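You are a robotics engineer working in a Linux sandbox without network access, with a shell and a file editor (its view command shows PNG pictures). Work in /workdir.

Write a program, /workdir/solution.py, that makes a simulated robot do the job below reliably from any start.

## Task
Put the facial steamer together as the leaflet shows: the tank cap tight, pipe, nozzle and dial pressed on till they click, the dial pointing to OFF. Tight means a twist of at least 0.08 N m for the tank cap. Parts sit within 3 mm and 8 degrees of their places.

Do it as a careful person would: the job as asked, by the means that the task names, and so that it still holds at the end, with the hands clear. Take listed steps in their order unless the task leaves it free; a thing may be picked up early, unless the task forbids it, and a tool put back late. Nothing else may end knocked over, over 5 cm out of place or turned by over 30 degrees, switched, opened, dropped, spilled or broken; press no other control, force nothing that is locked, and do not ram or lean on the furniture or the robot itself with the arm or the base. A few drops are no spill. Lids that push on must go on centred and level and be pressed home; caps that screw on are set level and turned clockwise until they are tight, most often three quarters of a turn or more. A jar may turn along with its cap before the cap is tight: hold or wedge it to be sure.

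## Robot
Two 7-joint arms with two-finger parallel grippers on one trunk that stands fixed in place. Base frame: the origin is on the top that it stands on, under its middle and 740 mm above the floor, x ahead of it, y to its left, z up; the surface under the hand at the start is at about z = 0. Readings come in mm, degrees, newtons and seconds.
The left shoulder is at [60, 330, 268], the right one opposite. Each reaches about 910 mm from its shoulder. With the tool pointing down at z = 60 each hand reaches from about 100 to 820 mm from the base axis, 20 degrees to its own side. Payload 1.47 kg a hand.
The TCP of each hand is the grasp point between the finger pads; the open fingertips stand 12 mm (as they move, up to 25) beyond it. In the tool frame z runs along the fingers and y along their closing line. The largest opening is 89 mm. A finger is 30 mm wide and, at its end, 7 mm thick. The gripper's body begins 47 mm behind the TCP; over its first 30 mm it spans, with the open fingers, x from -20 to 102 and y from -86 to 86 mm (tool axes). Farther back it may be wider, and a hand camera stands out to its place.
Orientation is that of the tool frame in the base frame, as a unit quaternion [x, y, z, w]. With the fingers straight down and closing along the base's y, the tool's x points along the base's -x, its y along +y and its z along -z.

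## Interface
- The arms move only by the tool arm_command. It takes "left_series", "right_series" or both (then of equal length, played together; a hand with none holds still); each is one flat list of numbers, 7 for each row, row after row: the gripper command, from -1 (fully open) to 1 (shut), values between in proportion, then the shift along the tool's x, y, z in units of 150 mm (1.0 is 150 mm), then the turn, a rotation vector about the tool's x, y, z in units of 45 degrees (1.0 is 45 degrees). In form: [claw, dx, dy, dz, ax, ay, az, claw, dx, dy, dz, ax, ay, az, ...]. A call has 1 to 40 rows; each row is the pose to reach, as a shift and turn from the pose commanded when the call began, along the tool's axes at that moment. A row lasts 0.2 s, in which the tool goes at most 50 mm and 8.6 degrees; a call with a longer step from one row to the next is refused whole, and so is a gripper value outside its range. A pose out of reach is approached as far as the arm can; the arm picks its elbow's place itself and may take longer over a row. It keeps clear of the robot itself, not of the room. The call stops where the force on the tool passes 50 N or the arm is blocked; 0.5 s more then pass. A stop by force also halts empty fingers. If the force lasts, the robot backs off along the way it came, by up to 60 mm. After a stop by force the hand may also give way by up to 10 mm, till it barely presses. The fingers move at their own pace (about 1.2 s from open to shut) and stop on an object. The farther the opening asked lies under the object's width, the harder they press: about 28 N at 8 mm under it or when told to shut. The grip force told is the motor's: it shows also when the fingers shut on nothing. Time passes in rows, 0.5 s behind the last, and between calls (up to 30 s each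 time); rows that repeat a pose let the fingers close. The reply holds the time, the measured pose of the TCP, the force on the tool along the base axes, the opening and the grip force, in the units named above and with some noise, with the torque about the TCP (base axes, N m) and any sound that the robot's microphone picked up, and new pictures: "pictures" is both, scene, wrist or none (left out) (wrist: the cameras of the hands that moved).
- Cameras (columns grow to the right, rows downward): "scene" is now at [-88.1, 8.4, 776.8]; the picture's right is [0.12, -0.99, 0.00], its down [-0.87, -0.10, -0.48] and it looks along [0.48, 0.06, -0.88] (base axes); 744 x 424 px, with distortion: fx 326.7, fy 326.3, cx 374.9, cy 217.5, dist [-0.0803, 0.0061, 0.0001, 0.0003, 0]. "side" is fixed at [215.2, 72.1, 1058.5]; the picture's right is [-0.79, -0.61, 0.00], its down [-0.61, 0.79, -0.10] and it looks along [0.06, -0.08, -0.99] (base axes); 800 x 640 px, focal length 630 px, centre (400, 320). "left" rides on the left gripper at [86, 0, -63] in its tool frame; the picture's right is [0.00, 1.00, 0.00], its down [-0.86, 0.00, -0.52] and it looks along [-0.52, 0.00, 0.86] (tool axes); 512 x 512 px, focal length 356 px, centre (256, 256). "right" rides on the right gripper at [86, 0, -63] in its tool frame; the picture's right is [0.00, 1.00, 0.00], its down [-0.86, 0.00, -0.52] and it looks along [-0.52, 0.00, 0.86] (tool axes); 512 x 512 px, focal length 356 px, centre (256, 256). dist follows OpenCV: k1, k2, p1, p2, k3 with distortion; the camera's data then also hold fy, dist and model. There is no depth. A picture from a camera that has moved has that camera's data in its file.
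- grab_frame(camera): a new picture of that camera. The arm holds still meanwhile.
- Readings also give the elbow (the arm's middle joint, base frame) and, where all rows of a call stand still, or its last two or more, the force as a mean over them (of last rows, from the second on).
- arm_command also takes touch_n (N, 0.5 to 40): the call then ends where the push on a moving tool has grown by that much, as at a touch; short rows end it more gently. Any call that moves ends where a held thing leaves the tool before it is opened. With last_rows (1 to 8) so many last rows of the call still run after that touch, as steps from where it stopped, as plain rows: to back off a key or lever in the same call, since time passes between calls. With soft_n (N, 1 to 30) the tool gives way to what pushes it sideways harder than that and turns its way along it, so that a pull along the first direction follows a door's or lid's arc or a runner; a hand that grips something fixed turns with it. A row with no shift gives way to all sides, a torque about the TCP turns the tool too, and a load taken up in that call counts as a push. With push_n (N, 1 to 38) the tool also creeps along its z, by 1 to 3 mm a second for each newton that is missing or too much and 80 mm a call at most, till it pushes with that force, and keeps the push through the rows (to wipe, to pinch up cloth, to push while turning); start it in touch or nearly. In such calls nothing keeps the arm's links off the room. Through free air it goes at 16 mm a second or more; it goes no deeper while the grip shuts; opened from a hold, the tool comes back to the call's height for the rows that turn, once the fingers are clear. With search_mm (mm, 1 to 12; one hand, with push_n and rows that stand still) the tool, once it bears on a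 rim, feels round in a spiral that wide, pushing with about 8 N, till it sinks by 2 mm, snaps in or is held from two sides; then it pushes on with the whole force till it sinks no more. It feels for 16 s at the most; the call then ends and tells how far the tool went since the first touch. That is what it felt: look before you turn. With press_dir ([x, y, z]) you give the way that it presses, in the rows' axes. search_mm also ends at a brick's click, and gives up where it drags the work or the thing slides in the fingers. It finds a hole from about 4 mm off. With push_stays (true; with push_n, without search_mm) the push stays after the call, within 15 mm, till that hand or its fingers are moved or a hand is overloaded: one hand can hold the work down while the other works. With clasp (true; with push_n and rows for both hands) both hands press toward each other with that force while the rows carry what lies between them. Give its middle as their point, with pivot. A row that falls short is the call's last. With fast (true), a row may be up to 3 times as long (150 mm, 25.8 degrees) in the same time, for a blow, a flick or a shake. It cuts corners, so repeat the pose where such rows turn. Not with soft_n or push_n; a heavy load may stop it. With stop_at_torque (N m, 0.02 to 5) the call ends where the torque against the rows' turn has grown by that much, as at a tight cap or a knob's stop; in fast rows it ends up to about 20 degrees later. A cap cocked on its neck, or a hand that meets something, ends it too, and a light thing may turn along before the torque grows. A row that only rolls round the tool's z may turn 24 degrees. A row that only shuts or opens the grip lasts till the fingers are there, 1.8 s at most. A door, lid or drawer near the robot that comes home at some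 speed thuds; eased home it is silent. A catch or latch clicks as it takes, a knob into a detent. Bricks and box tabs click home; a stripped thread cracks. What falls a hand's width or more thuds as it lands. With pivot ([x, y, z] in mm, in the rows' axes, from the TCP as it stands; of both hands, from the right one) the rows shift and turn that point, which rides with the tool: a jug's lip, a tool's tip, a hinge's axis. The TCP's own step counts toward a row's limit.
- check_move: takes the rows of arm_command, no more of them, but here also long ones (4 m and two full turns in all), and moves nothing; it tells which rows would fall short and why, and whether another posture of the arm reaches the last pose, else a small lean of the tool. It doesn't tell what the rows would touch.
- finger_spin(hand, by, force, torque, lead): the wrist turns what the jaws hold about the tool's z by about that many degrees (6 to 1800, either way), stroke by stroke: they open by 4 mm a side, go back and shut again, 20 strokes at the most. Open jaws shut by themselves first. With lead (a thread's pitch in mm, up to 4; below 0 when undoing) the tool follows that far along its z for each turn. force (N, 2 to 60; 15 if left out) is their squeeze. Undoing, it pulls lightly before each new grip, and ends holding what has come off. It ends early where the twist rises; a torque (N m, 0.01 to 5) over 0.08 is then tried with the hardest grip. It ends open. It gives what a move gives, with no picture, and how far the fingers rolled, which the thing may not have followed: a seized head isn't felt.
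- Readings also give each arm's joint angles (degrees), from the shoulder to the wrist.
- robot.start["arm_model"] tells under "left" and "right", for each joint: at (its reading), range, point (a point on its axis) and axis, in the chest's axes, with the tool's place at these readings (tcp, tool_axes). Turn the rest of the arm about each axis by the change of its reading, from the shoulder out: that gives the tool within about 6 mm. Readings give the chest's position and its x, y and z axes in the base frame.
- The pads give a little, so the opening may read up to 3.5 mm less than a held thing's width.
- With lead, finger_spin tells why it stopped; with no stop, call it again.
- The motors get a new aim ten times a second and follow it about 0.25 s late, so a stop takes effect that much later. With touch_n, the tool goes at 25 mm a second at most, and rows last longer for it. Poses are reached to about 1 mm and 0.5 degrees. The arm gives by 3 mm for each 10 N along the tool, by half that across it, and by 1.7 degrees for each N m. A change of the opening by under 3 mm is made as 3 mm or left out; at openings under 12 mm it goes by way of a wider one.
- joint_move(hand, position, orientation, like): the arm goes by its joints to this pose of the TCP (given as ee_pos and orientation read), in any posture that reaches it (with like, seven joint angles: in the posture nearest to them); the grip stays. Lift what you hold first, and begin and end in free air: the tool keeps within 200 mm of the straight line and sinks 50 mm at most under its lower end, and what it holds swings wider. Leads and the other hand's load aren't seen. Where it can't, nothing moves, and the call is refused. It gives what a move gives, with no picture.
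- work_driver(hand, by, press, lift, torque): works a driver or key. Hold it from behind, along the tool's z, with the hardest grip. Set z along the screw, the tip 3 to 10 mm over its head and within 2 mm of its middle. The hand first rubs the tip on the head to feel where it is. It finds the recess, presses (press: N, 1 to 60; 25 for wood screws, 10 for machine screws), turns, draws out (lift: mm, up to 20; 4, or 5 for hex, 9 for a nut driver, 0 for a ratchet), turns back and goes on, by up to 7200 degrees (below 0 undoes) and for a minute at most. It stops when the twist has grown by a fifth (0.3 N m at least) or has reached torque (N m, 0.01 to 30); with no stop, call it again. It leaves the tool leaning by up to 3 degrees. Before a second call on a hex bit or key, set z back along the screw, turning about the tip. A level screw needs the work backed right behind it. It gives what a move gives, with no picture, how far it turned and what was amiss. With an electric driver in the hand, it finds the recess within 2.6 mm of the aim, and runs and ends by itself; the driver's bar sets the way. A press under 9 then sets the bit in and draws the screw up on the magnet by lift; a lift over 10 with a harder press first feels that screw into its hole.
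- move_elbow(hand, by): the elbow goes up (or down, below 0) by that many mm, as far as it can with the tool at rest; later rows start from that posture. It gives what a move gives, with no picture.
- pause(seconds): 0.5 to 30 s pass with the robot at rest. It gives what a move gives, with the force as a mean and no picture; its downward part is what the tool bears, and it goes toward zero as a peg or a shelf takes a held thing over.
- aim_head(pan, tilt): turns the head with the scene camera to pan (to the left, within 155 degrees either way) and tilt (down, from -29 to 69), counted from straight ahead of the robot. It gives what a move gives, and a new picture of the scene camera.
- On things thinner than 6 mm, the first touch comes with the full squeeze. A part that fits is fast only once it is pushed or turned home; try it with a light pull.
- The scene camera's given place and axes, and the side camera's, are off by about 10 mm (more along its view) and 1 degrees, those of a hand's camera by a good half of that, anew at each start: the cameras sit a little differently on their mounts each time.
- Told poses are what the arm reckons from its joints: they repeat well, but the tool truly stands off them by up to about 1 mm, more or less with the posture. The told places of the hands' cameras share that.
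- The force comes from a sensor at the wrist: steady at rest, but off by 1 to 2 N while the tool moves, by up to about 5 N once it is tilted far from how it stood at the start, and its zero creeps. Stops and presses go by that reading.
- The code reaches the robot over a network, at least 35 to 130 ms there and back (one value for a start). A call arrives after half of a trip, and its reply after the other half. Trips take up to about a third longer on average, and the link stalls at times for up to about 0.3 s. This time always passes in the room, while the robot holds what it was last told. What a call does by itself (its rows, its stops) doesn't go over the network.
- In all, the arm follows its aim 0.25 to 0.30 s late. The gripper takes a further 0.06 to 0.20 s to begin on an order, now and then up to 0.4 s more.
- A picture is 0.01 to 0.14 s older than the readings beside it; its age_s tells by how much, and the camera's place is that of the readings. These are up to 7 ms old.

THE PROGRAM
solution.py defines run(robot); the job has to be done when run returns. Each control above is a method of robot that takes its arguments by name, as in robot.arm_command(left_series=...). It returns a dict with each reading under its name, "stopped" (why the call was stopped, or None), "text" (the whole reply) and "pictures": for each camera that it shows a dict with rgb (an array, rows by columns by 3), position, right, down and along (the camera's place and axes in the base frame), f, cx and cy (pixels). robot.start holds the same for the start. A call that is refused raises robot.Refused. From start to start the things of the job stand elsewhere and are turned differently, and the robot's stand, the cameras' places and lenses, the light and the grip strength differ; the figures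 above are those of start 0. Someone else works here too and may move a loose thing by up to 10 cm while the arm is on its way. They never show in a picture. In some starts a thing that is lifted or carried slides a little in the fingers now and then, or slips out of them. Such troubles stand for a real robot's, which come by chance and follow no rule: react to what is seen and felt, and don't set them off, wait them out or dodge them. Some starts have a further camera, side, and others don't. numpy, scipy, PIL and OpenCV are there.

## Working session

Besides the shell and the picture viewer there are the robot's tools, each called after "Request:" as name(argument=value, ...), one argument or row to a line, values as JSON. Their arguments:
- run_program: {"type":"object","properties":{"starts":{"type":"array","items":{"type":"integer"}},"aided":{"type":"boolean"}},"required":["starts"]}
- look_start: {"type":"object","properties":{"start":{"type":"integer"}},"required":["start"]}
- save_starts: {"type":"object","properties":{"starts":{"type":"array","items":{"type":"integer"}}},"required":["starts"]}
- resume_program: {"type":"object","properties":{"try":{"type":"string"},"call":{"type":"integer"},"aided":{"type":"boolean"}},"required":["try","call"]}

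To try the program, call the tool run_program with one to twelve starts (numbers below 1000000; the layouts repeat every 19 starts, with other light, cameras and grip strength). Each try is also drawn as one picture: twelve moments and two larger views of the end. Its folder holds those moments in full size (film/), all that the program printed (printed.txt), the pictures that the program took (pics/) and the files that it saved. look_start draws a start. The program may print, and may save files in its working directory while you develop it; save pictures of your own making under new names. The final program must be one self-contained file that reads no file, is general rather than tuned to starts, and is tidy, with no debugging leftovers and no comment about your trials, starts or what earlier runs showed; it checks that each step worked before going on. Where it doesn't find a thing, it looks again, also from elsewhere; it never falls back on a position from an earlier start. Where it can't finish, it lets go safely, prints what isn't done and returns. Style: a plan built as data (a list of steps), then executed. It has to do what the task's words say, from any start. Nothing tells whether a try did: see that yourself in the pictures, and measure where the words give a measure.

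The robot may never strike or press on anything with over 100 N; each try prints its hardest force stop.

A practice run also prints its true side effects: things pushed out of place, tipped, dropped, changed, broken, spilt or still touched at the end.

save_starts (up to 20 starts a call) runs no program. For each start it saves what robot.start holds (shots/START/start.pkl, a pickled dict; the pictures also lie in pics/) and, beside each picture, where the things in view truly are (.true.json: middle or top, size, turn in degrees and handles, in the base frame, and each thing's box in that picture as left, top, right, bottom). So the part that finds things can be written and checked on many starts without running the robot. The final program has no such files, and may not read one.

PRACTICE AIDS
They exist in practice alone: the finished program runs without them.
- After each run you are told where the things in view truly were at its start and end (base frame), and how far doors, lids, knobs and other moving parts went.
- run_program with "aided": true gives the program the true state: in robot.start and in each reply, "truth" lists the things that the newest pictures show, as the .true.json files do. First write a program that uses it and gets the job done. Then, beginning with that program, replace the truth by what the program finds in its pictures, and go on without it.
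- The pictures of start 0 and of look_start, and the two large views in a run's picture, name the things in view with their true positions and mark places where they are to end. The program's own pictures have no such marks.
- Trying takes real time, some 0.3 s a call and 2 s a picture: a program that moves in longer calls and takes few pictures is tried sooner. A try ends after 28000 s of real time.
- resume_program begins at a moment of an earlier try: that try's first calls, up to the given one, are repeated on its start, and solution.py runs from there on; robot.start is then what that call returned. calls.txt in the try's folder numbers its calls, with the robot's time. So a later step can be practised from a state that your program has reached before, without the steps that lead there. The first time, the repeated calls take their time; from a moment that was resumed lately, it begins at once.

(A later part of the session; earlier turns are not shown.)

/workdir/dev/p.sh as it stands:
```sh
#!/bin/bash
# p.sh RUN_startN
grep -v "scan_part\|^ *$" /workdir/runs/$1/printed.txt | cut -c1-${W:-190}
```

```bash
cd /workdir && cat src/d_hand.py src/e_bench.py
```

```text
# ----------------------------------------------------------------------------
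# A hand
# ----------------------------------------------------------------------------

class Trouble(Exception):
    """Something went otherwise than planned."""


POINTING_DOWN = tipped(180)
CAMERA = np.array([86.0, 0.0, -63.0])   # roughly, in the tool frame; enough to aim it
SHOULDER_HEIGHT, WRIST_LENGTH, WRIST_OFFSET = 268.0, 247.0, 76.0
WRIST_LIMIT = 165.0
FOLDED, STRETCHED = 106.0, 640.0        # the least and the greatest way from shoulder to wrist
ROW_SHIFT, ROW_TURN = 40.0, 8.0
GIVE_DOWN, GIVE_ASIDE, BEND = 0.5, 0.3, 0.22  # mm for each newton: along a push, across it, and outward under it


def yaw_of(tool):
    return bearing(tool[:, 1]) - 90.0


@dataclass(eq=False)
class Load:
    """A part in the fingers."""
    part: Thing
    pose: np.ndarray    # in the tool frame
    width: float
    rest: np.ndarray    # how it would be put down


class Hand:
    def __init__(self, robot, side):
        self.robot, self.side = robot, side
        self.outward = 1 if side == "left" else -1
        self.base = np.array([60.0, 330.0 * self.outward, 0.0])
        self.mount = None       # the camera's pose on the wrist
        self.white = 1.0        # the camera's colour cast
        self.calibrated = False
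        self.load = None
        self.clicked = False    # whether a click was heard since it last took something
        self.blocked = []       # poses at which the arm could not press
        self.read(robot.start)
        self.aim, self.opening = self.tool, self.width  # as last commanded

    def read(self, reply):
        side = self.side
        turn = Rotation.from_quat(reply[f"{side}_orientation"]).as_rotvec(degrees=True)
        self.tool = pose(reply[f"{side}_ee_pos"], turn)
        self.elbow = np.array(reply[f"{side}_elbow"], float)
        self.force = np.array(reply.get(f"{side}_mean force", reply[f"{side}_force"]), float)
        self.torque = np.array(reply[f"{side}_ft_torque"], float)
        self.width = reply[f"{side}_width"]
        self.last_joint = reply[f"{side}_joint angles"][-1] * self.outward
        self.stopped = reply.get("stopped")
        self.clicked |= any(line.startswith("heard") and ("snap" in line or "click" in line)
                            for line in reply.get("text", "").splitlines())

    # The shape of the arm

    def polar(self, tool):
        """A pose as bearing and distance from the arm's base, height, wrist angle and lean."""
        offset = tool[:3, 3] - self.base
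        lean = turn_of(inverse(spun(yaw_of(tool)) @ POINTING_DOWN) @ tool)
        return np.array([bearing(offset), math.hypot(*offset[:2]), offset[2], self.wrist_angle(tool), *lean])

    def from_polar(self, angle, radius, height, wrist=0.0, *lean):
        spot = self.base + heading(angle) * radius + UP * height
        return upright(*spot, angle + 180 + wrist) @ POINTING_DOWN @ pose(turn=lean or (0, 0, 0))

    def wrist_angle(self, tool):
        """Zero with the camera on the side away from the arm's base, in the middle of the wrist's range."""
        return wrap(yaw_of(tool) - bearing(tool[:3, 3] - self.base) - 180)

    def facing(self, where):
        """How a thing is turned, counted from the line from the arm's base to it."""
        return bearing(where[:, 0]) - bearing(where[:3, 3] - self.base)

    def stretch(self, tool):
        """How far the wrist is from the shoulder at this pose."""
        x, y, z = apply(inverse(tool), self.base + UP * SHOULDER_HEIGHT)
        return math.hypot(math.hypot(x, y) - WRIST_OFFSET, z + WRIST_LENGTH)

    def limbs(self):
        """The arm as lines, each with the radius that it fills round it."""
        shoulder = self.base + UP * SHOULDER_HEIGHT
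        camera, wrist = apply(self.tool, [CAMERA, (0, 0, -WRIST_LENGTH)])
        return [(self.base, shoulder, 70), (shoulder, self.elbow, 80), (self.elbow, wrist, 80),
                (wrist, self.tool[:3, 3], 70), (wrist, camera, 50)]

    def route(self, start, goal, rows=1):
        """Poses on an arc round the arm's base, along which the wrist stays within its range."""
        first = self.polar(start)
        if start is self.aim:
            first[3] = self.last_joint + wrap(first[3] - self.last_joint)
        change = self.polar(goal) - first
        if abs(wrap(change[3])) < 10:
            change[3] = wrap(change[3])
        length = math.hypot(math.radians(change[0]) * (first[1] + max(change[1], 0)), *change[1:3])
        angle = abs(change[0] + change[3]) + np.linalg.norm(change[4:])
        count = math.ceil(max(length / ROW_SHIFT, angle / ROW_TURN, 1) / rows)
        return [self.from_polar(*(first + change * (k + 1) / count)) for k in range(count)]

    def overlooking(self, point, height, wrist):
        """The pose at this height from which the camera sees a point, clear of the fingers and what they hold."""
        yaw = bearing(point - self.base) + 180 + wrist
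        back = (height - CAMERA[2] - point[2]) * (0.2 if self.load else 0.55) - CAMERA[0]
        return upright(*(point - heading(yaw) * back)[:2], height, yaw) @ POINTING_DOWN

    def hang(self):
        """How far the hand or its load may reach below the TCP."""
        if self.load is None:
            return 35.0
        return max(35.0, np.linalg.norm(apply(self.load.pose, self.load.part.skin), axis=1).max())

    def carried(self):
        """The pose of its load."""
        return self.tool @ self.load.pose

    # Moves

    def series(self, poses):
        """Rows through these poses. Their turn runs on past half a circle, without a jump."""
        claw, turn, rows = np.clip(1 - 2 * self.opening / FULL_OPENING, -1, 1), np.zeros(3), []
        for step in (inverse(self.aim) @ where for where in poses):
            least = turn_of(step)
            axis = least / (np.linalg.norm(least) + 1e-9)
            turn = least + 360 * round((turn - least) @ axis / 360) * axis
            rows += [claw, *step[:3, 3] / 150, *turn / 45]
        return {f"{self.side}_series": [float(value) for value in rows]}

    def path(self, stops, rows=1):
        """Poses along the routes from stop to stop, so many rows apart."""
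        return [where for start, goal in zip((self.aim, *stops), stops) for where in self.route(start, goal, rows)]

    def reaches(self, path):
        try:
            return "fall short" not in self.robot.check_move(**self.series(path))["text"]
        except self.robot.Refused:
            return False

    def play(self, poses, **options):
        """Runs rows through these poses, and keeps track of the commanded pose, which the robot does not tell."""
        reply = self.robot.arm_command(**self.series(poses), **options)
        self.read(reply)
        goal = poses[-1]
        if "push_n" in options:
            self.aim = raised(goal, self.tool[2, 3] - GIVE_DOWN * self.force[2] - goal[2, 3])
        elif goal is not self.aim:
            on_goal = alike(goal, self.tool, 1.5, 1.5) and not self.stopped
            self.aim = shifted(goal, 0.3 * (self.tool - goal)[:3, 3]) if on_goal else self.tool
        if self.load and abs(self.width - self.load.width) > 4:
            name = self.load.part.name
            self.let_go()
            raise Trouble(f"the {name} left the fingers")
        return reply

    def rest(self, seconds):
        """Waits in free air, and takes the pose that the hand then has for the commanded one."""
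        self.read(self.robot.pause(seconds=seconds))
        self.aim = self.tool

    def raise_elbow(self):
        """Long moves swing the elbow aside and wear the joints' range away; this takes it back up."""
        across = heading(bearing(apply(self.tool, -UP * WRIST_LENGTH) - self.base) + 90)
        if abs((self.elbow - self.base) @ across) > 60:
            self.read(self.robot.move_elbow(hand=self.side, by=300))

    def move(self, goal, within=3.0):
        for _ in range(3):
            poses = self.route(self.aim, goal) + [goal]
            for first in range(0, len(poses), 20):
                self.play(poses[first:first + 20])
                if self.stopped:
                    raise Trouble(f"the {self.side} hand was stopped on its way")
            if len(poses) > 3:
                self.raise_elbow()
            if alike(goal, self.tool, within, 1.5):
                return
        if not alike(goal, self.tool, max(within, 3), 2):
            raise Trouble(f"the {self.side} hand fell short")

    def unfold(self):
        """Tips the wrist away from the shoulder, as an arm that is folded to its end may not get straight up."""
        for _ in range(6):
            if self.stretch(self.tool) < FOLDED + 15:
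                steps = [raised(self.aim, 5) @ pose(turn=4 * heading(angle)) for angle in range(0, 360, 30)]
                self.play([max(steps, key=self.stretch)] * 2, touch_n=10)

    def rise(self, height):
        if self.tool[2, 3] < height - 3:
            self.move(raised(self.tool, height - self.tool[2, 3]), within=12)

    def feel(self, drop, force=4.0, shift=1.5):
        """Goes straight down by at most drop, or up if that is below 0; tells whether a touch ended it."""
        count = int(np.clip(math.ceil(abs(drop) / shift), 1, 40))
        self.play([raised(self.aim, -drop * (k + 1) / count) for k in range(count)], touch_n=force)
        return bool(self.stopped)

    def lower(self, goal, within=3.0):
        """Lines up over a goal, and comes down on it so gently that a thing in the way is felt."""
        drop = max(self.aim[2, 3] - goal[2, 3], 0)
        if not alike(raised(goal, drop), self.tool, 0.7, 0.7):
            self.move(raised(goal, drop))
        if self.feel(self.aim[2, 3] - goal[2, 3], force=7, shift=5) and self.tool[2, 3] > goal[2, 3] + 2:
            raise Trouble(f"the {self.side} hand met something on its way down")
        if not alike(goal, self.tool, within, 1.5):
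            self.move(goal, within)

    def set_opening(self, opening):
        self.opening = opening
        self.play([self.aim] * 3)

    def let_go(self):
        self.load = None
        self.set_opening(min(self.width + RELEASE, FULL_OPENING))

    def push(self, force, line=None):
        """Presses straight down. The arm bends outward under the load; given a pose, it is kept over that."""
        aside = np.zeros(3)
        if line is not None and self.force[2] > 3:
            outward = heading(bearing(self.tool[:3, 3] - self.base))
            aside = (line - self.tool)[:3, 3] + GIVE_ASIDE * self.force - BEND * (force - self.force[2]) * outward
        poses = [shifted(self.aim, aside * LEVEL * min((k + 1) / 3, 1)) for k in range(7)]
        self.play(poses, push_n=force, press_dir=[float(value) for value in -UP @ self.aim[:3, :3]])
        if "blocked" in (self.stopped or "") and not self.clicked:
            self.blocked.append(self.tool)
            raise Trouble(f"the {self.side} arm cannot press as it stands")

    def look(self):
        picture = self.play([self.aim], pictures="wrist")["pictures"][self.side]
        self.wrist = told_camera(picture)
        self.wrist[:3, 3] = self.tool[:3, 3]
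        if self.mount is None:
            self.mount = inverse(self.wrist) @ told_camera(picture)
        own = placed(fingers(self.width), self.tool)
        if self.load:
            own += placed(self.load.part.model, self.carried())
        return View(picture, self.wrist @ self.mount, self.white, own)


# ----------------------------------------------------------------------------
# The bench: what is known of the things on it, and how the hands get about
# ----------------------------------------------------------------------------

LOOKOUT = 295.0         # the greatest height of the TCP
HEAD_STAND = [((0, 0, 0), (0, 0, 40), 66), ((-20, 0, 100), (55, 0, 100), 40), ((-22, 0, 0), (-22, 0, 800), 45)]
FEET = [foot for x, y, radius in ((60, 330, 80), (60, -330, 80), (0, 0, 66))  # of the arms and of the head's stand
        for foot in turned([(radius, 0), (radius, 40), (0, 40)], "", pose((x, y, 0)))]
WORKSPACE = ((-500, -750, -1000), (380, 620, 1000))     # the hands stay in it; from where the body first stood
HAND_HULL = skin_of(HAND_BODY + fingers(40), 35.0)


class Bench:
    def __init__(self, robot):
        self.robot = robot
        self.hands = [Hand(robot, side) for side in ("left", "right")]
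        self.hand = self.hands[0]   # the one at work; the other is parked
        self.body = None
        self.stood = None           # the body's pose before a hand moved it
        self.leaflet = None
        self.workspace = None
        self.trays = []
        self.loose = {}             # part: its pose in the base frame
        self.mounted = {}           # part: its pose in the body's frame
        self.home = set()           # the mounted parts that were felt to be home

    # What stands where

    def assembly(self, parts):
        """The model of these mounted parts, in the body's frame."""
        return [item for part in parts for item in placed(part.model, self.mounted[part])]

    def scene(self, *without):
        steamer = BODY.model + self.assembly(part for part in self.mounted if part not in without)
        scene = FEET + placed(LEAFLET.model, self.leaflet) + ([] if BODY in without else placed(steamer, self.body))
        scene += [item for tray in self.trays for item in placed(TRAY_SOLIDS, tray)]
        return scene + [item for part, where in self.loose.items() if part not in without
                        for item in placed(part.model, where)]

    def top(self, parts):
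        return max((self.mounted[part][2, 3] + part.height for part in parts), default=0.0)

    def grounded(self, spots):
        """The spots, each at the height of what is under it."""
        for tray in self.trays:
            spots[(np.abs(apply(inverse(tray), spots)[:, :2]) < (118, 88)).all(axis=1), 2] = TRAY_FLOOR
        on_body = apply(inverse(self.body), spots)[:, :2]
        spots[(np.abs(on_body) < (85, 62)).all(axis=1), 2] = DECK
        spots[np.linalg.norm(on_body - WELL[:2], axis=1) < TANK.radius, 2] = SEATS[FILTER].mouth
        return spots

    def in_seat(self, part, where):
        """Whether a part has entered its seat, where it may hold on so that the body would follow if it were lifted."""
        seat = SEATS[part]
        return stands(where) and span(where[:, 3], apply(self.body, seat.spot)) < 6 and where[2, 3] < seat.mouth

    def occupied(self, part, where):
        """Whether something else is known to be where a part would be at this pose."""
        middle = apply(where, part.middle)
        others = [(apply(place, other.middle), 0.7 * (part.radius + other.radius))
                  for other, place in self.loose.items() if other is not part]
        eye = middle + UP * 1000
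        buried = cast(FEET + placed(BODY.model, self.body), eye, apply(where, part.skin) - eye)[0] < 0.998
        return (any(span(middle, spot) < radius for spot, radius in others) or self.in_seat(part, part.upended(where))
                or (buried.mean() > 0.1 and not self.in_seat(part, where)))

    def missing(self):
        held = self.hand.load and self.hand.load.part
        return [part for part in PARTS if part not in (*self.loose, *self.mounted, held)]

    # Getting about

    def leeway(self, tool):
        """How far the hand at work would be from the rest of the robot, the leaflet and the workspace's bounds."""
        points = apply(tool, HAND_HULL)
        other = self.hands[self.hand is self.hands[0]]
        limbs = [*HEAD_STAND, (self.hand.base, self.hand.base + UP * SHOULDER_HEIGHT, 55)]
        limbs += [(start, end, radius + 30) for start, end, radius in other.limbs()]
        (board, where), = placed(LEAFLET.model, self.leaflet)
        return min(board.outside(apply(inverse(where), points)).min() - 35, -self.workspace.outside(points).max(),
                   *(distance(points, start, end) - radius for start, end, radius in limbs))

    def above(self, tool):
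        """The pose over this one at which the hand and its load clear all parts."""
        clear = max(TRAY_FLOOR + PIPE.height, self.top(self.mounted) + 8) + 20 + self.hand.hang()
        return raised(tool, max(min(clear, LOOKOUT) - tool[2, 3], 0))

    def can_reach(self, goal):
        """Whether the hand at work gets to a pose by way of the heights."""
        hand = self.hand
        stops = self.above(hand.tool), self.above(goal), goal
        least = min(self.leeway(hand.tool) - 5, 0)
        return all(self.leeway(tool) > least for tool in hand.path(stops)) and hand.reaches(hand.path(stops, 4))

    def fly(self, goal):
        """Up, across, and no farther down than is clear of all parts."""
        self.hand.rise(self.above(self.hand.tool)[2, 3])
        self.hand.move(self.above(goal))

    def park(self, hand):
        """Takes a hand high up and well to its side of the body, ahead of its own base."""
        aside = 0 if self.body is None else 400 + (self.body[1, 3] - hand.base[1]) * hand.outward
        angle = math.degrees(math.asin(np.clip(aside / 320, 0.05, 0.85)))
        spot = hand.from_polar(angle * hand.outward, 320, LOOKOUT)
        if not alike(spot, hand.tool, 30, 10):
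            hand.move(raised(hand.tool, LOOKOUT - hand.tool[2, 3]), within=12)
            hand.opening = 40.0
            hand.move(spot)

    def hands_for(self, *points):
        """Sets each hand to work in turn that sees truly and is near enough to all points, the nearest first."""
        able = [self.hand] if self.hand.load else [hand for hand in self.hands if hand.calibrated]
        ways = {hand: np.array([span(point, hand.base) for point in points]) for hand in able}
        for hand in sorted(able, key=lambda hand: (ways[hand] ** 4).sum()):
            if ways[hand].max() < 620:
                yield self.use(hand)

    def use(self, hand):
        if hand is not self.hand:
            self.park(self.hand)
            self.hand = hand
            hand.rest(0.5)
        return hand

    def overlook(self, point, height, wrist=0.0):
        """A view of a point, from as near this height and wrist angle as can be; None if no hand gets there."""
        for hand in self.hands_for(point):
            lengthened = hand_skin(FULL_OPENING) + (0, 0, hand.hang() - 10)
            approach, scene, options = Approach(self, lengthened, wrist), self.scene(), []
            for z, angle in product(np.arange(height, LOOKOUT + 1, 30), range(-160, 161, 20)):
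                tool = hand.overlooking(point, z, angle)
                eye = apply(tool, CAMERA)
                hidden = cast(scene, eye, np.array([point - eye]))[0][0] < 0.85
                options.append(((z - height) / 25 + 8 * hidden + ((angle - wrist) / 50) ** 2, tool))
            goal = approach.cheapest(options)
            if goal is not None:
                hand.opening = hand.opening if hand.load else 70.0
                self.fly(goal)
                if hand.tool[2, 3] > goal[2, 3] + 5:
                    hand.lower(goal)
                return hand.look()
        return None


class Approach:
    """Rates poses of the hand at work among the things round it."""

    def __init__(self, bench, skin, wrist=0.0, without=()):
        self.bench, self.hand, self.skin, self.wrist = bench, bench.hand, skin, wrist
        self.relief = Relief(bench.scene(*without))
        self.reached = {}

    def cost(self, tool):
        wrist, stretch = self.hand.wrist_angle(tool), self.hand.stretch(tool)
        if abs(wrist) > WRIST_LIMIT or not FOLDED < stretch < STRETCHED:
            return math.inf
        room = self.relief.room(apply(tool, self.skin))
        leeway = room and self.bench.leeway(tool)
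        if leeway <= 0:
            return math.inf
        blind = self.relief.room(apply(tool, segment(CAMERA, np.array([40.0, 0, -15]), 4)[0])) < 10
        blocked = sum(alike(tool, other, 15, 10) for other in self.hand.blocked)
        return (60 / room + 4 * blind + 10 * blocked + 0.2 * (180 - tilt_of(tool)) + ((wrist - self.wrist) / 80) ** 2
                + (max(50 - leeway, 0) / 25) ** 2 + (max(135 - stretch, 0) / 15) ** 2)

    def in_reach(self, tool):
        key = tuple(np.round(tool, 2).ravel())
        if key not in self.reached:
            self.reached[key] = self.bench.can_reach(tool)
        return self.reached[key]

    def cheapest(self, options, tries=30):
        """Of poses, each with a cost of its own, the one in reach that costs least in all; None if there is none."""
        rated = [(own + self.cost(tool), tool) for own, tool in options]
        return next((tool for tool in ranked(rated, tries) if self.in_reach(tool)), None)


def ranked(options, count):
    """The cheapest of options that come each behind its cost."""
    return [option for cost, option in sorted(options, key=lambda item: item[0])[:count] if cost < math.inf]
```

```bash
cd /workdir && W=200 dev/p.sh 045_start94 | awk '/== step 2.0/,/== step 3.0/' | grep -v "fit " | head -80
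```

```text
== step 2.0 make_room body (call 41, cpu 42)
      truth [205.0, -201.0, 32.0] -81.0 0 [0.0, 63.0]
   check om>roomier>awkwardness>can_reach>reaches right hand would fall short: row 7 (row 7: the arm would meet the robot's body; short by 69.0 mm and 0.0 degrees; another posture 
   check om>roomier>awkwardness>can_reach>reaches right hand would fall short: row 6, 7 (row 6: the arm would meet the robot's body; short by 68.0 mm and 0.0 degrees; another postu
   check om>roomier>awkwardness>can_reach>reaches right hand would fall short: row 8 (row 8: the arm would meet the robot's body; short by 57.0 mm and 0.0 degrees; another posture 
   check om>roomier>awkwardness>can_reach>reaches right hand would fall short: row 7 (row 7: the arm would meet the robot's body; short by 69.0 mm and 0.0 degrees; another posture 
   check om>roomier>awkwardness>can_reach>reaches right hand would fall short: row 6, 7 (row 6: the arm would meet the robot's body; short by 68.0 mm and 0.0 degrees; another postu
   check om>roomier>awkwardness>can_reach>reaches right hand would fall short: row 8 (row 8: the arm would meet the robot's body; short by 57.0 mm and 0.0 degrees; another posture 
   check om>roomier>awkwardness>can_reach>reaches right hand would fall short: row 5, 6, 7 (row 5: the arm would meet the robot's body; short by 11.0 mm and 3.0 degrees; no clear p
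   check om>roomier>awkwardness>can_reach>reaches right hand would fall short: row 6, 7 (row 6: the arm would meet the robot's body; short by 90.0 mm and 0.0 degrees; no clear post
   check om>roomier>awkwardness>can_reach>reaches right hand would fall short: row 6, 7, 8 (row 6: the arm would meet the robot's body; short by 12.0 mm and 3.0 degrees; no clear p
   check om>roomier>awkwardness>can_reach>reaches right hand would fall short: row 6, 7, 8 (row 6: the arm would meet the robot's body; short by 8.0 mm and 2.0 degrees; no clear po
   check om>roomier>awkwardness>can_reach>reaches right hand would fall short: row 7, 8 (row 7: the arm would meet the robot's body; short by 93.0 mm and 1.0 degrees; no clear post
   check om>roomier>awkwardness>can_reach>reaches right hand would fall short: row 5, 6, 7 (row 5: the arm would meet the robot's body; short by 14.0 mm and 3.0 degrees; no clear p
   check om>roomier>awkwardness>can_reach>reaches right hand would fall short: row 7, 8 (row 7: the arm would meet the robot's body; short by 35.0 mm and 0.0 degrees; another postu
   check om>roomier>awkwardness>can_reach>reaches right hand would fall short: row 7, 8 (row 7: the arm would meet the robot's body; short by 89.0 mm and 0.0 degrees; another postu
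   check om>roomier>awkwardness>can_reach>reaches right hand would fall short: row 6, 7 (row 6: the arm would meet the robot's body; short by 70.0 mm and 0.0 degrees; another postu
   check om>roomier>awkwardness>can_reach>reaches right hand would fall short: row 6, 7, 8 (row 6: the arm would meet the robot's body; short by 12.0 mm and 3.0 degrees; no clear p
   check om>roomier>awkwardness>can_reach>reaches right hand would fall short: row 6, 7, 8 (row 6: the arm would meet the robot's body; short by 16.0 mm and 4.0 degrees; no clear p
85 t131 r make_room>drag_body>fly>move [ 219.9 -157.   158.1] yaw-111 j7 -30 F[-0.2  0.1  0.1] T[-0.01, -0.02, 0.01] w75.9  
86 LOOK r make_room>drag_body>look [ 220.1 -156.6  158.3]
87 t137 r make_room>drag_body>lower>feel [ 220.4 -155.9   79.6] yaw-111 j7 -31 F[-0.1 -1.9  4. ] T[0.04, 0.17, 0.06] w75.9  ["stopped in row 18 (right hand): the force on the tool changed by as much a
!! TROUBLE the right hand met something on its way down
Trying to make room before the dial: the right hand met something on its way down.
88 t138 r back_off>rise>move [ 219.3 -156.6  158.1] yaw-112 j7 -30 F[0.  0.1 0.2] T[-0.01, -0.01, 0.0] w75.9  
89 pause {'seconds': 3}
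== step 2.0 make_room body (call 89, cpu 62)
      truth [173.0, -151.0, 32.0] -82.0 0 [0.0, 63.0]
   check om>roomier>awkwardness>can_reach>reaches right hand would fall short: row 8 (row 8: the arm would meet the robot's body; short by 76.0 mm and 0.0 degrees; another posture 
   check om>roomier>awkwardness>can_reach>reaches right hand would fall short: row 7, 8 (row 7: the arm would meet the robot's body; short by 69.0 mm and 0.0 degrees; another postu
   check om>roomier>awkwardness>can_reach>reaches right hand would fall short: row 8 (row 8: the arm would meet the robot's body; short by 67.0 mm and 0.0 degrees; another posture 
   check om>roomier>awkwardness>can_reach>reaches right hand would fall short: row 8 (row 8: the arm would meet the robot's body; short by 58.0 mm and 0.0 degrees; another posture 
   check om>roomier>awkwardness>can_reach>reaches right hand would fall short: row 8 (row 8: the arm would meet the robot's body; short by 76.0 mm and 0.0 degrees; another posture 
   check om>roomier>awkwardness>can_reach>reaches right hand would fall short: row 7, 8 (row 7: the arm would meet the robot's body; short by 69.0 mm and 0.0 degrees; another postu
   check om>roomier>awkwardness>can_reach>reaches right hand would fall short: row 8 (row 8: the arm would meet the robot's body; short by 69.0 mm and 0.0 degrees; another posture 
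   check om>roomier>awkwardness>can_reach>reaches right hand would fall short: row 8 (row 8: the arm would meet the robot's body; short by 58.0 mm and 0.0 degrees; another posture 
   check om>roomier>awkwardness>can_reach>reaches right hand would fall short: row 6, 7, 8 (row 6: the arm would meet the robot's body; short by 9.0 mm and 10.0 degrees; no clear p
   check om>roomier>awkwardness>can_reach>reaches right hand would fall short: row 6, 7, 8 (row 6: the arm would meet the robot's body; short by 10.0 mm and 10.0 degrees; no clear 
   check om>roomier>awkwardness>can_reach>reaches right hand would fall short: row 5, 6, 7 (row 5: the arm would meet the robot's body; short by 5.0 mm and 4.0 degrees; no clear po
   check om>roomier>awkwardness>can_reach>reaches right hand would fall short: row 7, 8 (row 7: the arm would meet the robot's body; short by 91.0 mm and 1.0 degrees; no clear post
   check om>roomier>awkwardness>can_reach>reaches right hand would fall short: row 7, 8 (row 7: the arm would meet the robot's body; short by 93.0 mm and 0.0 degrees; no clear post
   check om>roomier>awkwardness>can_reach>reaches right hand would fall short: row 6, 7, 8 (row 6: the arm would meet the robot's body; short by 10.0 mm and 12.0 degrees; no clear 
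   check om>roomier>awkwardness>can_reach>reaches right hand would fall short: row 6, 7, 8 (row 6: the arm would meet the robot's body; short by 6.0 mm and 7.0 degrees; no clear po
   check om>roomier>awkwardness>can_reach>reaches right hand would fall short: row 7, 8 (row 7: the arm would meet the robot's body; short by 60.0 mm and 0.0 degrees; no clear post
   check om>roomier>awkwardness>can_reach>reaches right hand would fall short: row 6, 7 (row 6: the arm would meet the robot's body; short by 67.0 mm and 0.0 degrees; no clear post
   check om>roomier>awkwardness>can_reach>reaches right hand would fall short: row 6, 7, 8 (row 6: the arm would meet the robot's body; short by 10.0 mm and 11.0 degrees; no clear 
   check om>roomier>awkwardness>can_reach>reaches right hand would fall short: row 6, 7, 8 (row 6: the arm would meet the robot's body; short by 7.0 mm and 6.0 degrees; no clear po
131 t166 r make_room>drag_body>fly>move [ 220.9 -156.2  159.3] yaw-126 j7 -18 F[ 0.3 -0.2  0. ] T[0.03, 0.05, 0.02] w75.9  
132 LOOK r make_room>drag_body>look [ 220.8 -156.2  159.2]
134 t169 r make_room>drag_body>see_body>refind_body>overlook>fly>move [ 243.2 -167.5  231. ] yaw-138 j7 -11 F[ 0.   0.2 -0.1] T[-0.03, 0.0, 0.01] w70.0  
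135 LOOK r make_room>drag_body>see_body>refind_body>overlook>look [ 243.  -167.5  230.7]
!! TROUBLE the body has been moved
Trying to make room before the dial: the body has been moved.
136 pause {'seconds': 3}
== step 2.0 make_room body (call 136, cpu 85)
      truth [173.0, -151.0, 32.0] -82.0 0 [0.0, 63.0]
== step 3.0 set_on filter (call 137, cpu 86)
```

```bash
cd /workdir && cat src/h_mount.py
```

```text
# ----------------------------------------------------------------------------
# Setting a part on and pressing it home
# ----------------------------------------------------------------------------

HOVER = 14.0
FEEL_RADII = 0.58 * np.sqrt(np.arange(18))  # of the points of a spiral round the place where a seat was seen
PRESSES = (6, 13, 20, 26, 32, 38)
AIM_TOLERANCE = 8.0


def see_seat(bench, view, part):
    """The pose of a part's seat, moved to where the parts that it goes on are seen."""
    seat = SEATS[part]
    if seat.onto:
        found = refine([view], bench.assembly(seat.onto), bench.body, bench.scene(), (1, 1, 0, 0, 0, 0), 3)
        if best([found], SURE, 0.3) and gap(found.pose, bench.body) < 3:
            return found.pose @ seat.pose()
    return bench.body @ seat.pose()


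def checked_view(hand):
    """A view from a hand, in which its load still has its bearing."""
    view = hand.look()
    if not see_held(hand, view):
        raise Trouble(f"the {hand.load.part.name} has swung round in the fingers")
    return view


def bring(bench, part):
    """Carries the held part to a little over its seat, in line with it."""
    hand, seat = bench.hand, SEATS[part]
    hover = max(seat.mouth, bench.top(seat.onto)) - seat.foot + HOVER
    for _ in range(4):
        goal = seat_approach(bench, part).cheapest(seated(bench, part, inverse(hand.load.pose)))
        if goal is None:
            raise Trouble(f"the hand cannot set the {part.name} on its seat")
        spin = inverse(bench.body @ seat.pose()) @ goal @ hand.load.pose
        bench.fly(goal)
        if see_body(bench, checked_view(hand)):
            hand.lower(raised(bench.body @ seat.pose() @ spin @ inverse(hand.load.pose), hover))
            view = checked_view(hand)
            if see_body(bench, view):
                hand.move(raised(see_seat(bench, view, part) @ spin @ inverse(hand.load.pose), hover - 5), within=1)
                return
    raise Trouble("the body does not stay where it is")


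def straighten(bench, part):
    """Turns a part that is held in its seat until it is upright and points the right way."""
    hand, where = bench.hand, bench.hand.carried()
    turn = turn_of(spun(bearing((bench.body if SEATS[part].aimed else where)[:, 0])) @ inverse(where))
    shares = np.linspace(0, 1, 4 + int(np.linalg.norm(turn) / 6))[1:]
    hand.play([nudged(where, np.r_[0, 0, 0, share * turn]) @ inverse(hand.load.pose) for share in shares], touch_n=15)


def foot_height(hand):
    return hand.carried()[2, 3]


def insert(bench, part):
    """Lowers the held part into its seat; where it meets the rim, it is lifted and tried a little to the side."""
    hand, seat, start = bench.hand, SEATS[part], bench.hand.aim
    for k, radius in enumerate(FEEL_RADII):
        if radius:
            hand.move(shifted(start, heading(137.5 * k) * radius + UP * (hand.tool[2, 3] + 3 - start[2, 3])))
        hand.feel(foot_height(hand) - seat.foot + 2, force=3)
        line = hand.tool
        hand.push(6, line)
        if foot_height(hand) < seat.mouth - 0.5:
            hand.push(seat.push, line)
        if foot_height(hand) < seat.mouth - 1.2:
            return
    raise Trouble(f"the {part.name} does not enter its seat")


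def leave(bench, part):
    """Lets go of a part on its seat, and lifts the fingers over its top."""
    hand, seat = bench.hand, SEATS[part]
    bench.mounted[part] = seat.pose(max(foot_height(hand), seat.foot))
    hand.let_go()
    hand.move(raised(hand.tool, part.height - part.grip + 18))


def set_on(bench, part):
    """Takes a part and leaves it on its seat, unless it stands there already."""
    if part not in bench.mounted:
        take(bench, part)
        (straighten if bench.in_seat(part, bench.hand.carried()) else bring)(bench, part)
        insert(bench, part)
        if part is CAP:
            turn_stroke(bench)
        leave(bench, part)


def see_aim(bench, part):
    """The pose in which a mounted part is seen; None if no view shows it."""
    for wrist in (bench.hand.wrist_angle(bench.hand.tool), 0, 90, -90):
        top = apply(bench.body @ bench.mounted[part], UP * part.height)
        view = bench.overlook(top, min(top[2] + 80, LOOKOUT), wrist)
        if view and see_body(bench, view):
            guesses = [bench.body @ bench.mounted[part] @ turn for turn in turns(ORIGIN, part.period, 3, 24)]
            slack = (*SEATED_SLACK, 15 if part.period else 0)
            found = best([refine([view], part.model, guess, bench.scene(), slack) for guess in guesses], SURE, 0.6)
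            where = found and (read_mark(view, found.pose) if part is DIAL else found.pose)
            if where is not None:
                return where
    return None


def check_aim(bench, part):
    """Looks whether a mounted part stands straight and points the right way; if not, and not yet fast, it is loose."""
    fast = part in bench.home or bench.hand.clicked
    where = see_aim(bench, part)
    if where is None:
        if fast:
            return
        del bench.mounted[part]
        raise Trouble(f"the {part.name} is not to be seen on its seat")
    off = angle_between(where, bench.body)
    if off > (AIM_TOLERANCE if fast else 0.7 * AIM_TOLERANCE):
        if not fast:
            del bench.mounted[part]
            bench.loose[part] = where
        raise Trouble(f"the {part.name} is {off:.0f} degrees off")


def press_home(bench, part):
    """Feels with the fingertips how high a mounted part stands, and presses it down until it is home."""
    hand, seat = bench.hand, SEATS[part]
    see_body(bench, hand.look())
    tools = [bench.body @ raised(bench.mounted[part], 2) @ pressing(part, yaw, lean)
             for yaw in range(0, 360, 15) for lean in LEANS]
    line = Approach(bench, hand_skin(part.hollow), hand.wrist_angle(hand.tool)).cheapest(
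        [(angle_between(tool, hand.tool) / 40 + max(160 - hand.stretch(tool), 0) / 20, tool) for tool in tools])
    if line is None:
        raise Trouble(f"the hand cannot press on the {part.name}")
    level = line[2, 3] - 2 - (bench.mounted[part][2, 3] - seat.foot)
    hand.opening = part.hollow
    if gap(line, hand.tool) > 25 or angle_between(line, hand.tool) > 12:
        bench.fly(line)
    hand.set_opening(part.hollow)
    hand.lower(raised(line, 8), within=1)
    if not hand.feel(hand.aim[2, 3] - level + 4):
        del bench.mounted[part]
        raise Trouble(f"the {part.name} is not on its seat")
    for force in PRESSES:
        hand.push(force, line)
        proud = hand.tool[2, 3] - level
        if proud < 1.5 and (hand.clicked or not seat.clicks):
            bench.mounted[part] = seat.pose()
            bench.home.add(part)
            hand.move(raised(line, 16))
            return
    bench.mounted[part] = seat.pose(seat.foot + max(proud, 0))
    if part is not CAP and not hand.clicked:
        bench.loose[part] = bench.body @ bench.mounted.pop(part)
    raise Trouble(f"the {part.name} does not go home")


# ----------------------------------------------------------------------------
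# The tank's cap
# ----------------------------------------------------------------------------

PITCH = 3.0
SCREW_PUSH = 8.0
WEDGE_MOMENT = 0.6  # N m; tips the tank against its well so that it cannot turn along
TIGHT = 0.16        # N m; twice what is asked, as the wrist's reading is noisy


def twist_clockwise(hand, angle, step=20.0):
    count = math.ceil(angle / step)
    poses = [hand.aim @ spun(angle * (k + 1) / count) for k in range(count)]
    hand.play(poses + poses[-1:] * 2, push_n=SCREW_PUSH)


def turn_stroke(bench):
    """Turns the held cap as far as the wrist goes; tells whether it went down its thread all the way."""
    hand = bench.hand
    angle, before = max(hand.wrist_angle(hand.tool) + STROKE, 20), hand.tool[2, 3]
    while angle > 40 and not (bench.leeway(hand.aim @ spun(angle)) > 0
                              and hand.reaches([hand.aim @ spun(angle * k / 6) for k in range(1, 7)])):
        angle -= 20
    twist_clockwise(hand, angle)
    return before - hand.tool[2, 3] > 0.6 * PITCH * angle / 360


def regrip_cap(bench, wrist):
    """Takes the mounted cap anew, with the wrist turned back; returns the force and torque read before it pushes."""
    hand = bench.hand
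    see_body(bench, hand.look())
    cap = bench.body @ bench.mounted[CAP]
    approach = Approach(bench, hand_skin(CAP.width + FINGER_ROOM), wrist, (CAP, TANK))
    goal = approach.cheapest([(0, cap @ gripping(CAP, yaw, 0)) for yaw in CAP.yaws])
    if goal is None:
        raise Trouble("the hand cannot take the cap")
    hand.opening = CAP.width + FINGER_ROOM
    if gap(goal, hand.tool) > 25:
        bench.fly(goal)
    hand.lower(goal, within=1)
    hand.set_opening(CAP.width - SQUEEZE)
    if abs(hand.width - CAP.width) > 3:
        hand.let_go()
        del bench.mounted[CAP]
        raise Trouble("the cap is not on the tank")
    hand.load = Load(CAP, inverse(hand.tool) @ cap, hand.width, ORIGIN)
    zero = hand.force, hand.torque
    hand.push(SCREW_PUSH)
    return zero


def screw_down(bench, _):
    """Turns the cap, stroke by stroke, until it sinks no more."""
    for _ in range(6):
        regrip_cap(bench, STROKE)
        sank = turn_stroke(bench)
        leave(bench, CAP)
        if not sank:
            return


def tighten(bench, _):
    """Wedges the tank in its well by tipping it, and turns the cap until the twist is enough."""
    hand = bench.hand
    force, torque = regrip_cap(bench, 90)
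    foot = apply(bench.body, SEATS[TANK].pose()[:3, 3])
    axis = heading(bearing(bench.body[:3, 3] - foot) + 90)

    def wedged(angle):
        return pose(foot, axis * angle) @ pose(-foot) @ hand.aim

    def moment():
        return -(hand.torque - torque + np.cross(hand.tool[:3, 3] - foot, hand.force - force) / 1000) @ axis

    tip = 0
    while tip < 10 and moment() < WEDGE_MOMENT:
        hand.play([wedged(1)] * 4, push_n=SCREW_PUSH)
        tip += 1
    twist = turned = 0
    while twist < TIGHT and turned < 170:
        angle = 9 if twist < 0.09 else 4
        twist_clockwise(hand, angle, 5)
        twist, turned = -(hand.torque - torque) @ hand.tool[:3, 2], turned + angle
    hand.play([wedged(-tip * (k + 1) / 4) for k in range(4)])
    leave(bench, CAP)
    if twist < TIGHT:
        raise Trouble("the cap is not yet tight")
```

```bash
cd /workdir && cat src/f_find.py
```

```text
# ----------------------------------------------------------------------------
# Finding the body, and setting the cameras true by it
# ----------------------------------------------------------------------------

ASTRAY = 130.0                          # how far from its last place a thing is looked for first
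CLEAR, SURE, LIKELY = 0.75, 0.6, 0.48   # the support that needs no second look, that finds, and that confirms a thing
HEAD_AIMS = ((0, 63), (0, 63), (-30, 63), (30, 63), (0, 45))
WORK_AREA = (280, -60)
CALIBRATION_VIEWS = (  # the TCP's height, the wrist's angle, and how far to the side of the body the camera looks
    (175, -80, 35), (175, 80, -35), (130, 0, 45), (130, 0, -45))


def best(sightings, support, shown=0.55):
    """The sighting with the most evidence, of those with enough support that show enough of the thing."""
    return max((s for s in sightings if s.support >= support and s.shown >= shown),
               key=lambda s: s.evidence, default=None)


def on_table(where):
    return upright(*where[:2, 3], 0, bearing(where[:, 0]))


def scan_body(bench, view, reach, sweep, lifts=(0,), slack=(8, 8, 1, 0, 0, 5)):
    """The body within reach and sweep of its last pose; where the camera is not yet true it may seem lifted."""
    thing = Thing("assembly", BODY.model + bench.assembly(bench.mounted), 60, BODY.height)
    rests = [rest for lift in lifts for rest in turns(upright(0, 0, lift, bearing(bench.body[:, 0])), sweep, 3, 72)]
    guesses = scan(view, thing, rests, patch(bench.body[:3, 3], reach, BODY.grain), BODY.grain)
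    return best([refine([view], thing.model, guess, [], slack, 6) for guess in guesses], SURE, 0.4)


def see_body(bench, view):
    """Brings the body's pose up to date; tells whether the hand can go on as planned."""
    last = on_table(bench.body)
    found = refine([view], BODY.model + bench.assembly(bench.mounted), last, [], (2, 2, 0.2, 0, 0, 2), 6)
    if found.shown < 0.15:
        return True
    if found.support < CLEAR:
        found = best(filter(None, [found, scan_body(bench, view, 20, 20)]), LIKELY, 0)
    if found is None:
        refind_body(bench)
        return False
    bench.body = found.pose
    return alike(last, found.pose, 4, 4)


def refind_body(bench):
    for height, wrist in ((230, 0), (LOOKOUT, 0), (LOOKOUT, 80), (LOOKOUT, -80)):
        view = bench.overlook(bench.body[:3, 3] + UP * DECK, height, wrist)
        found = view and scan_body(bench, view, ASTRAY + 20, 120)
        if found:
            bench.body = found.pose
            return
    raise Trouble("the body is not to be seen")


def shot_of_body(bench, height, wrist, aside, reach, sweep):
    """One of the shots that solve_mount takes; None if the hand does not get there or does not see the body."""
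    hand = bench.hand
    goals = [hand.overlooking(bench.body[:3, 3] + UP * DECK, height + rise, wrist) @ pose((0, aside, 0))
             for rise in (0, 40) if height + rise <= LOOKOUT]
    goal = next((goal for goal in goals if bench.leeway(goal) > 0 and hand.reaches(hand.path([goal], 4))), None)
    if goal is None:
        return None
    hand.opening = FULL_OPENING
    hand.move(goal)
    view = hand.look()
    found = scan_body(bench, view, reach, sweep, (-12, 0, 12), (10, 10, 10, 1, 1, 5))
    if found is None:
        return None
    bench.body = on_table(found.pose)
    hand.white = hand.white * colour_cast(view, found.pose)
    return view, hand.wrist, found.pose


def colour_cast(view, body):
    """The colour that the body's white deck has in a view."""
    colour = np.linalg.solve(CHANNELS, view.colour(apply(body, patch((0, 0), 60, 5) + UP * DECK)))
    return colour / colour.mean()


def calibrate(bench, hand):
    """Finds how a hand's camera sits on its wrist, from views of the body all round."""
    bench.use(hand)
    for wrist in (0, 0, 60, -60):
        hand.rise(LOOKOUT)
        shots = [shot_of_body(bench, LOOKOUT, wrist, 0, ASTRAY + 20, 90)]
        if shots[0]:
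            shots += [shot_of_body(bench, *view, 30, 16) for view in CALIBRATION_VIEWS]
        shots = [shot for shot in shots if shot]
        if len(shots) >= 4:
            mount, body, support = solve_mount(shots, hand.mount)
            if support > SURE:
                hand.mount, hand.calibrated, bench.body = mount, True, body
                return


def head_view(bench, pan, tilt):
    picture = bench.robot.aim_head(pan=pan, tilt=tilt)["pictures"]["scene"]
    return View(picture, told_camera(picture))


def find_leaflet(bench):
    """The pose of the leaflet behind the body; if it is not to be seen, as near a one as leaves room to work."""
    behind = bench.body[:3, 3] + (280, 0, 0)
    for tilt in (55, 45):
        view = head_view(bench, bearing(behind), tilt)
        guesses = scan(view, LEAFLET, turns(spun(-90), 70, LEAFLET.grain, 250), patch(behind, 220, 8), LEAFLET.grain)
        found = best([refine([view], LEAFLET.model, guess, [], (20, 20, 0, 0, 0, 10), 6) for guess in guesses], LIKELY)
        if found:
            return found.pose
    return upright(*behind - (60, 0, 0), -90)


def body_guesses(bench):
    """Poses at which the head camera makes out the body, the likeliest of each picture first."""
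    spots = patch(WORK_AREA, 420, 5)
    spots = spots[np.abs(spots[:, 0] - WORK_AREA[0]) < 200]
    for pan, tilt in HEAD_AIMS:
        view = head_view(bench, pan, tilt)
        sightings = [refine([view], BODY.model, guess, [], (20, 20, 10, 0, 0, 10))
                     for guess in scan(view, BODY, turns(ORIGIN, 360, 9, 110), spots, 5)]
        yield from ranked([(-s.support, on_table(s.pose)) for s in sightings if s.support > LIKELY], 2)
        park_both(bench)


def park_both(bench, _=None):
    for hand in bench.hands:
        bench.park(hand)


def find_body(bench, _):
    """Finds the body, and sets the camera of each hand that is near enough to work on it."""
    for guess in body_guesses(bench):
        bench.body, bench.workspace = guess, Box(*guess[:3, 3] + WORKSPACE)
        park_both(bench)
        bench.leaflet = find_leaflet(bench)
        near = [hand for hand in bench.hands if span(guess[:, 3], hand.base) < 510]
        for hand in near:
            calibrate(bench, hand)
        if any(hand.calibrated for hand in near):
            return
    raise Trouble("the body is not to be seen")


# ----------------------------------------------------------------------------
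# Finding the loose things
# ----------------------------------------------------------------------------

CROSS = np.array([(0, 0, 0), (1, 0, 0), (-1, 0, 0), (0, 1, 0), (0, -1, 0)]) / 3  # in a part's widths
SEATED_SLACK = (1, 1, 1, 4, 4)


def scan_tray(bench, view, centre):
    guesses = scan(view, TRAY, turns(ORIGIN, TRAY.period, TRAY.grain, 110), patch(centre, 200, TRAY.grain), TRAY.grain)
    found = best([refine([view], TRAY.model, guess, placed(BODY.model, bench.body), (20, 20, 0, 0, 0, 10), 6)
                  for guess in guesses if gap(guess, bench.body) > 120], LIKELY)
    if found:
        bench.trays = [tray for tray in bench.trays if gap(tray, found.pose) > 150] + [found.pose]
    return found


def fit_part(bench, views, part, guess):
    """The part's pose near a guess; it has no support where the colour is wrong or something else stands."""
    slack = (5, 5, 2 * (len(views) > 1), 0, 0, 20 if part.period else 0)
    if lies(guess):
        slack = (5, 5, 3, 6, 6, 15)
    elif bench.in_seat(part, guess):
        slack = SEATED_SLACK + slack[5:]
    found = refine(views, part.model, guess, bench.scene(), slack)
    cross = apply(found.pose, part.middle) + CROSS * part.width
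    if bench.occupied(part, found.pose) or not any(view.tinted(cross, part.tints) for view in views):
        found.support = 0.0
    return found


def scan_part(bench, view, part, centre, reach, falls=()):
    """Sightings of a part within reach of a point, upright or fallen in one of these ways."""
    guesses = []
    for tilt, roll in ((0, 0), *falls):
        rest = part.resting(tilt, roll)
        step = part.grain * (1.4 if lies(rest) else 1)
        spots = bench.grounded(patch(centre, reach, step))
        middles = spots + apply(rest, part.middle)
        open_to_view = cast(placed(LEAFLET.model, bench.leaflet), view.eye, middles - view.eye)[0] > 1
        spots = spots[open_to_view & view.tinted(middles[:, None] + CROSS * part.width, part.tints)]
        rests = turns(rest, 360, step, part.height / 2) if lies(rest) else turns(rest, part.period, step, 24)
        guesses += scan(view, part, rests, spots, step)
    return [fit_part(bench, [view], part, guess) for guess in guesses]


def study(bench, part, guesses):
    """Looks from three sides for a part at or near guesses that lie at one place; tells whether it is there."""
    middle, height = apply(guesses[0], part.middle), max(part.top(guesses[0]) + 60, 150)
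    views = [view for wrist in (-80, 0, 80) if (view := bench.overlook(middle, height, wrist))]

    def best_fit(poses, support):
        poses = poses + [part.upended(where) for where in poses if not part.reversible]
        return best([fit_part(bench, views, part, where) for where in poses], support) if views else None

    found = best_fit(guesses, LIKELY)
    if found is None or found.support < CLEAR:
        sightings = [sighting for view in views for sighting in scan_part(bench, view, part, middle, 45, part.falls)]
        nearby = best_fit(ranked([(-s.evidence, s.pose) for s in sightings if s.support > LIKELY], 4), SURE)
        found = best(filter(None, (found, nearby)), LIKELY)
    if found:
        note(bench, views[-1], part, fit_part(bench, views, part, found.pose).pose)
    return found is not None


def note(bench, view, part, where):
    """Records a loose part's pose. The dial keeps the yaw that it had until its mark is read anew."""
    if part is DIAL and stands(where):
        where = upright(*where[:3, 3], bearing(bench.loose.get(DIAL, where)[:, 0]))
        marked = read_mark(view, where)
        where = where if marked is None else marked
    bench.loose[part] = where


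def track(bench, view, part):
    """Brings a loose part's pose up to date; tells whether it is found, or is out of the view's sight."""
    last = bench.loose[part]
    there = fit_part(bench, [view], part, last)
    if there.shown < 0.5 or (not stands(last) and there.support > LIKELY):
        return True
    found = (best([there], SURE, 0) or best(scan_part(bench, view, part, last[:3, 3], ASTRAY), SURE)
             or best([there], LIKELY, 0))
    if found:
        note(bench, view, part, found.pose)
    return found is not None


def track_round(bench, view, part):
    """Tracks a part and its neighbours; tells whether all stand where they stood. Forgets the part if it is gone."""
    known = {other: where for other, where in bench.loose.items() if gap(where, bench.loose[part]) < 200}
    if part not in [other for other in PARTS if other in known and track(bench, view, other)]:
        del bench.loose[part]
        return False
    stayed = all(alike(where, bench.loose[other], 5, 12 if other is part else 360) for other, where in known.items())
    if not stayed:
        scan_tray(bench, view, bench.loose[part][:3, 3])
    return stayed


def find_parts(bench, _):
    """Looks for a tray on either side of the body and for the parts in them, and then for any part still missing."""
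    places = [bench.body[:3, 3] * LEVEL + (0, side * 290, 0) for side in (bench.hand.outward, -bench.hand.outward)]
    for wrist, place in product((0, 80, -80), places):
        view = bench.overlook(place, LOOKOUT, wrist) if bench.missing() else None
        tray = view and scan_tray(bench, view, place)
        view = tray and bench.overlook(tray.pose[:3, 3], 220, wrist)
        for part in bench.missing() if view else ():
            neutral = part.tints <= {"white", "dark"}
            found = best(scan_part(bench, view, part, tray.pose[:3, 3], 140), CLEAR if neutral else SURE)
            if found:
                note(bench, view, part, found.pose)
    for part in bench.missing():
        hunt(bench, part)


def hunt(bench, part):
    """Looks all over the table for a part that may have fallen, first under the hand."""
    seat, here, tried = SEATS[part], bench.hand.tool[:3, 3] * LEVEL, []
    grid = [bench.body[:3, 3] * LEVEL + (x, y, 0) for x in (-80, 120) for y in range(-460, 461, 230)]
    for wrist, point in product((0, 90, -90), [here] + sorted(grid, key=lambda point: span(point, here))):
        view = bench.overlook(point, LOOKOUT, wrist)
        if view is None:
            continue
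        sightings = scan_part(bench, view, part, point, 220, part.falls)
        sightings += [fit_part(bench, [view], part, bench.body @ seat.pose(foot))
                      for foot in np.arange(seat.foot, seat.mouth + 1, 4.0)]
        guesses = ranked([(-s.support, s.pose) for s in sightings if s.support > LIKELY and s.shown > 0.4], 6)
        middles = [apply(guess, part.middle) for guess in guesses]
        for middle in middles:
            if all(span(middle, other) > 20 for other in tried):
                tried.append(middle)
                if study(bench, part, list(compress(guesses, [span(middle, other) < 30 for other in middles]))):
                    return
    raise Trouble(f"the {part.name} is not to be seen")
```

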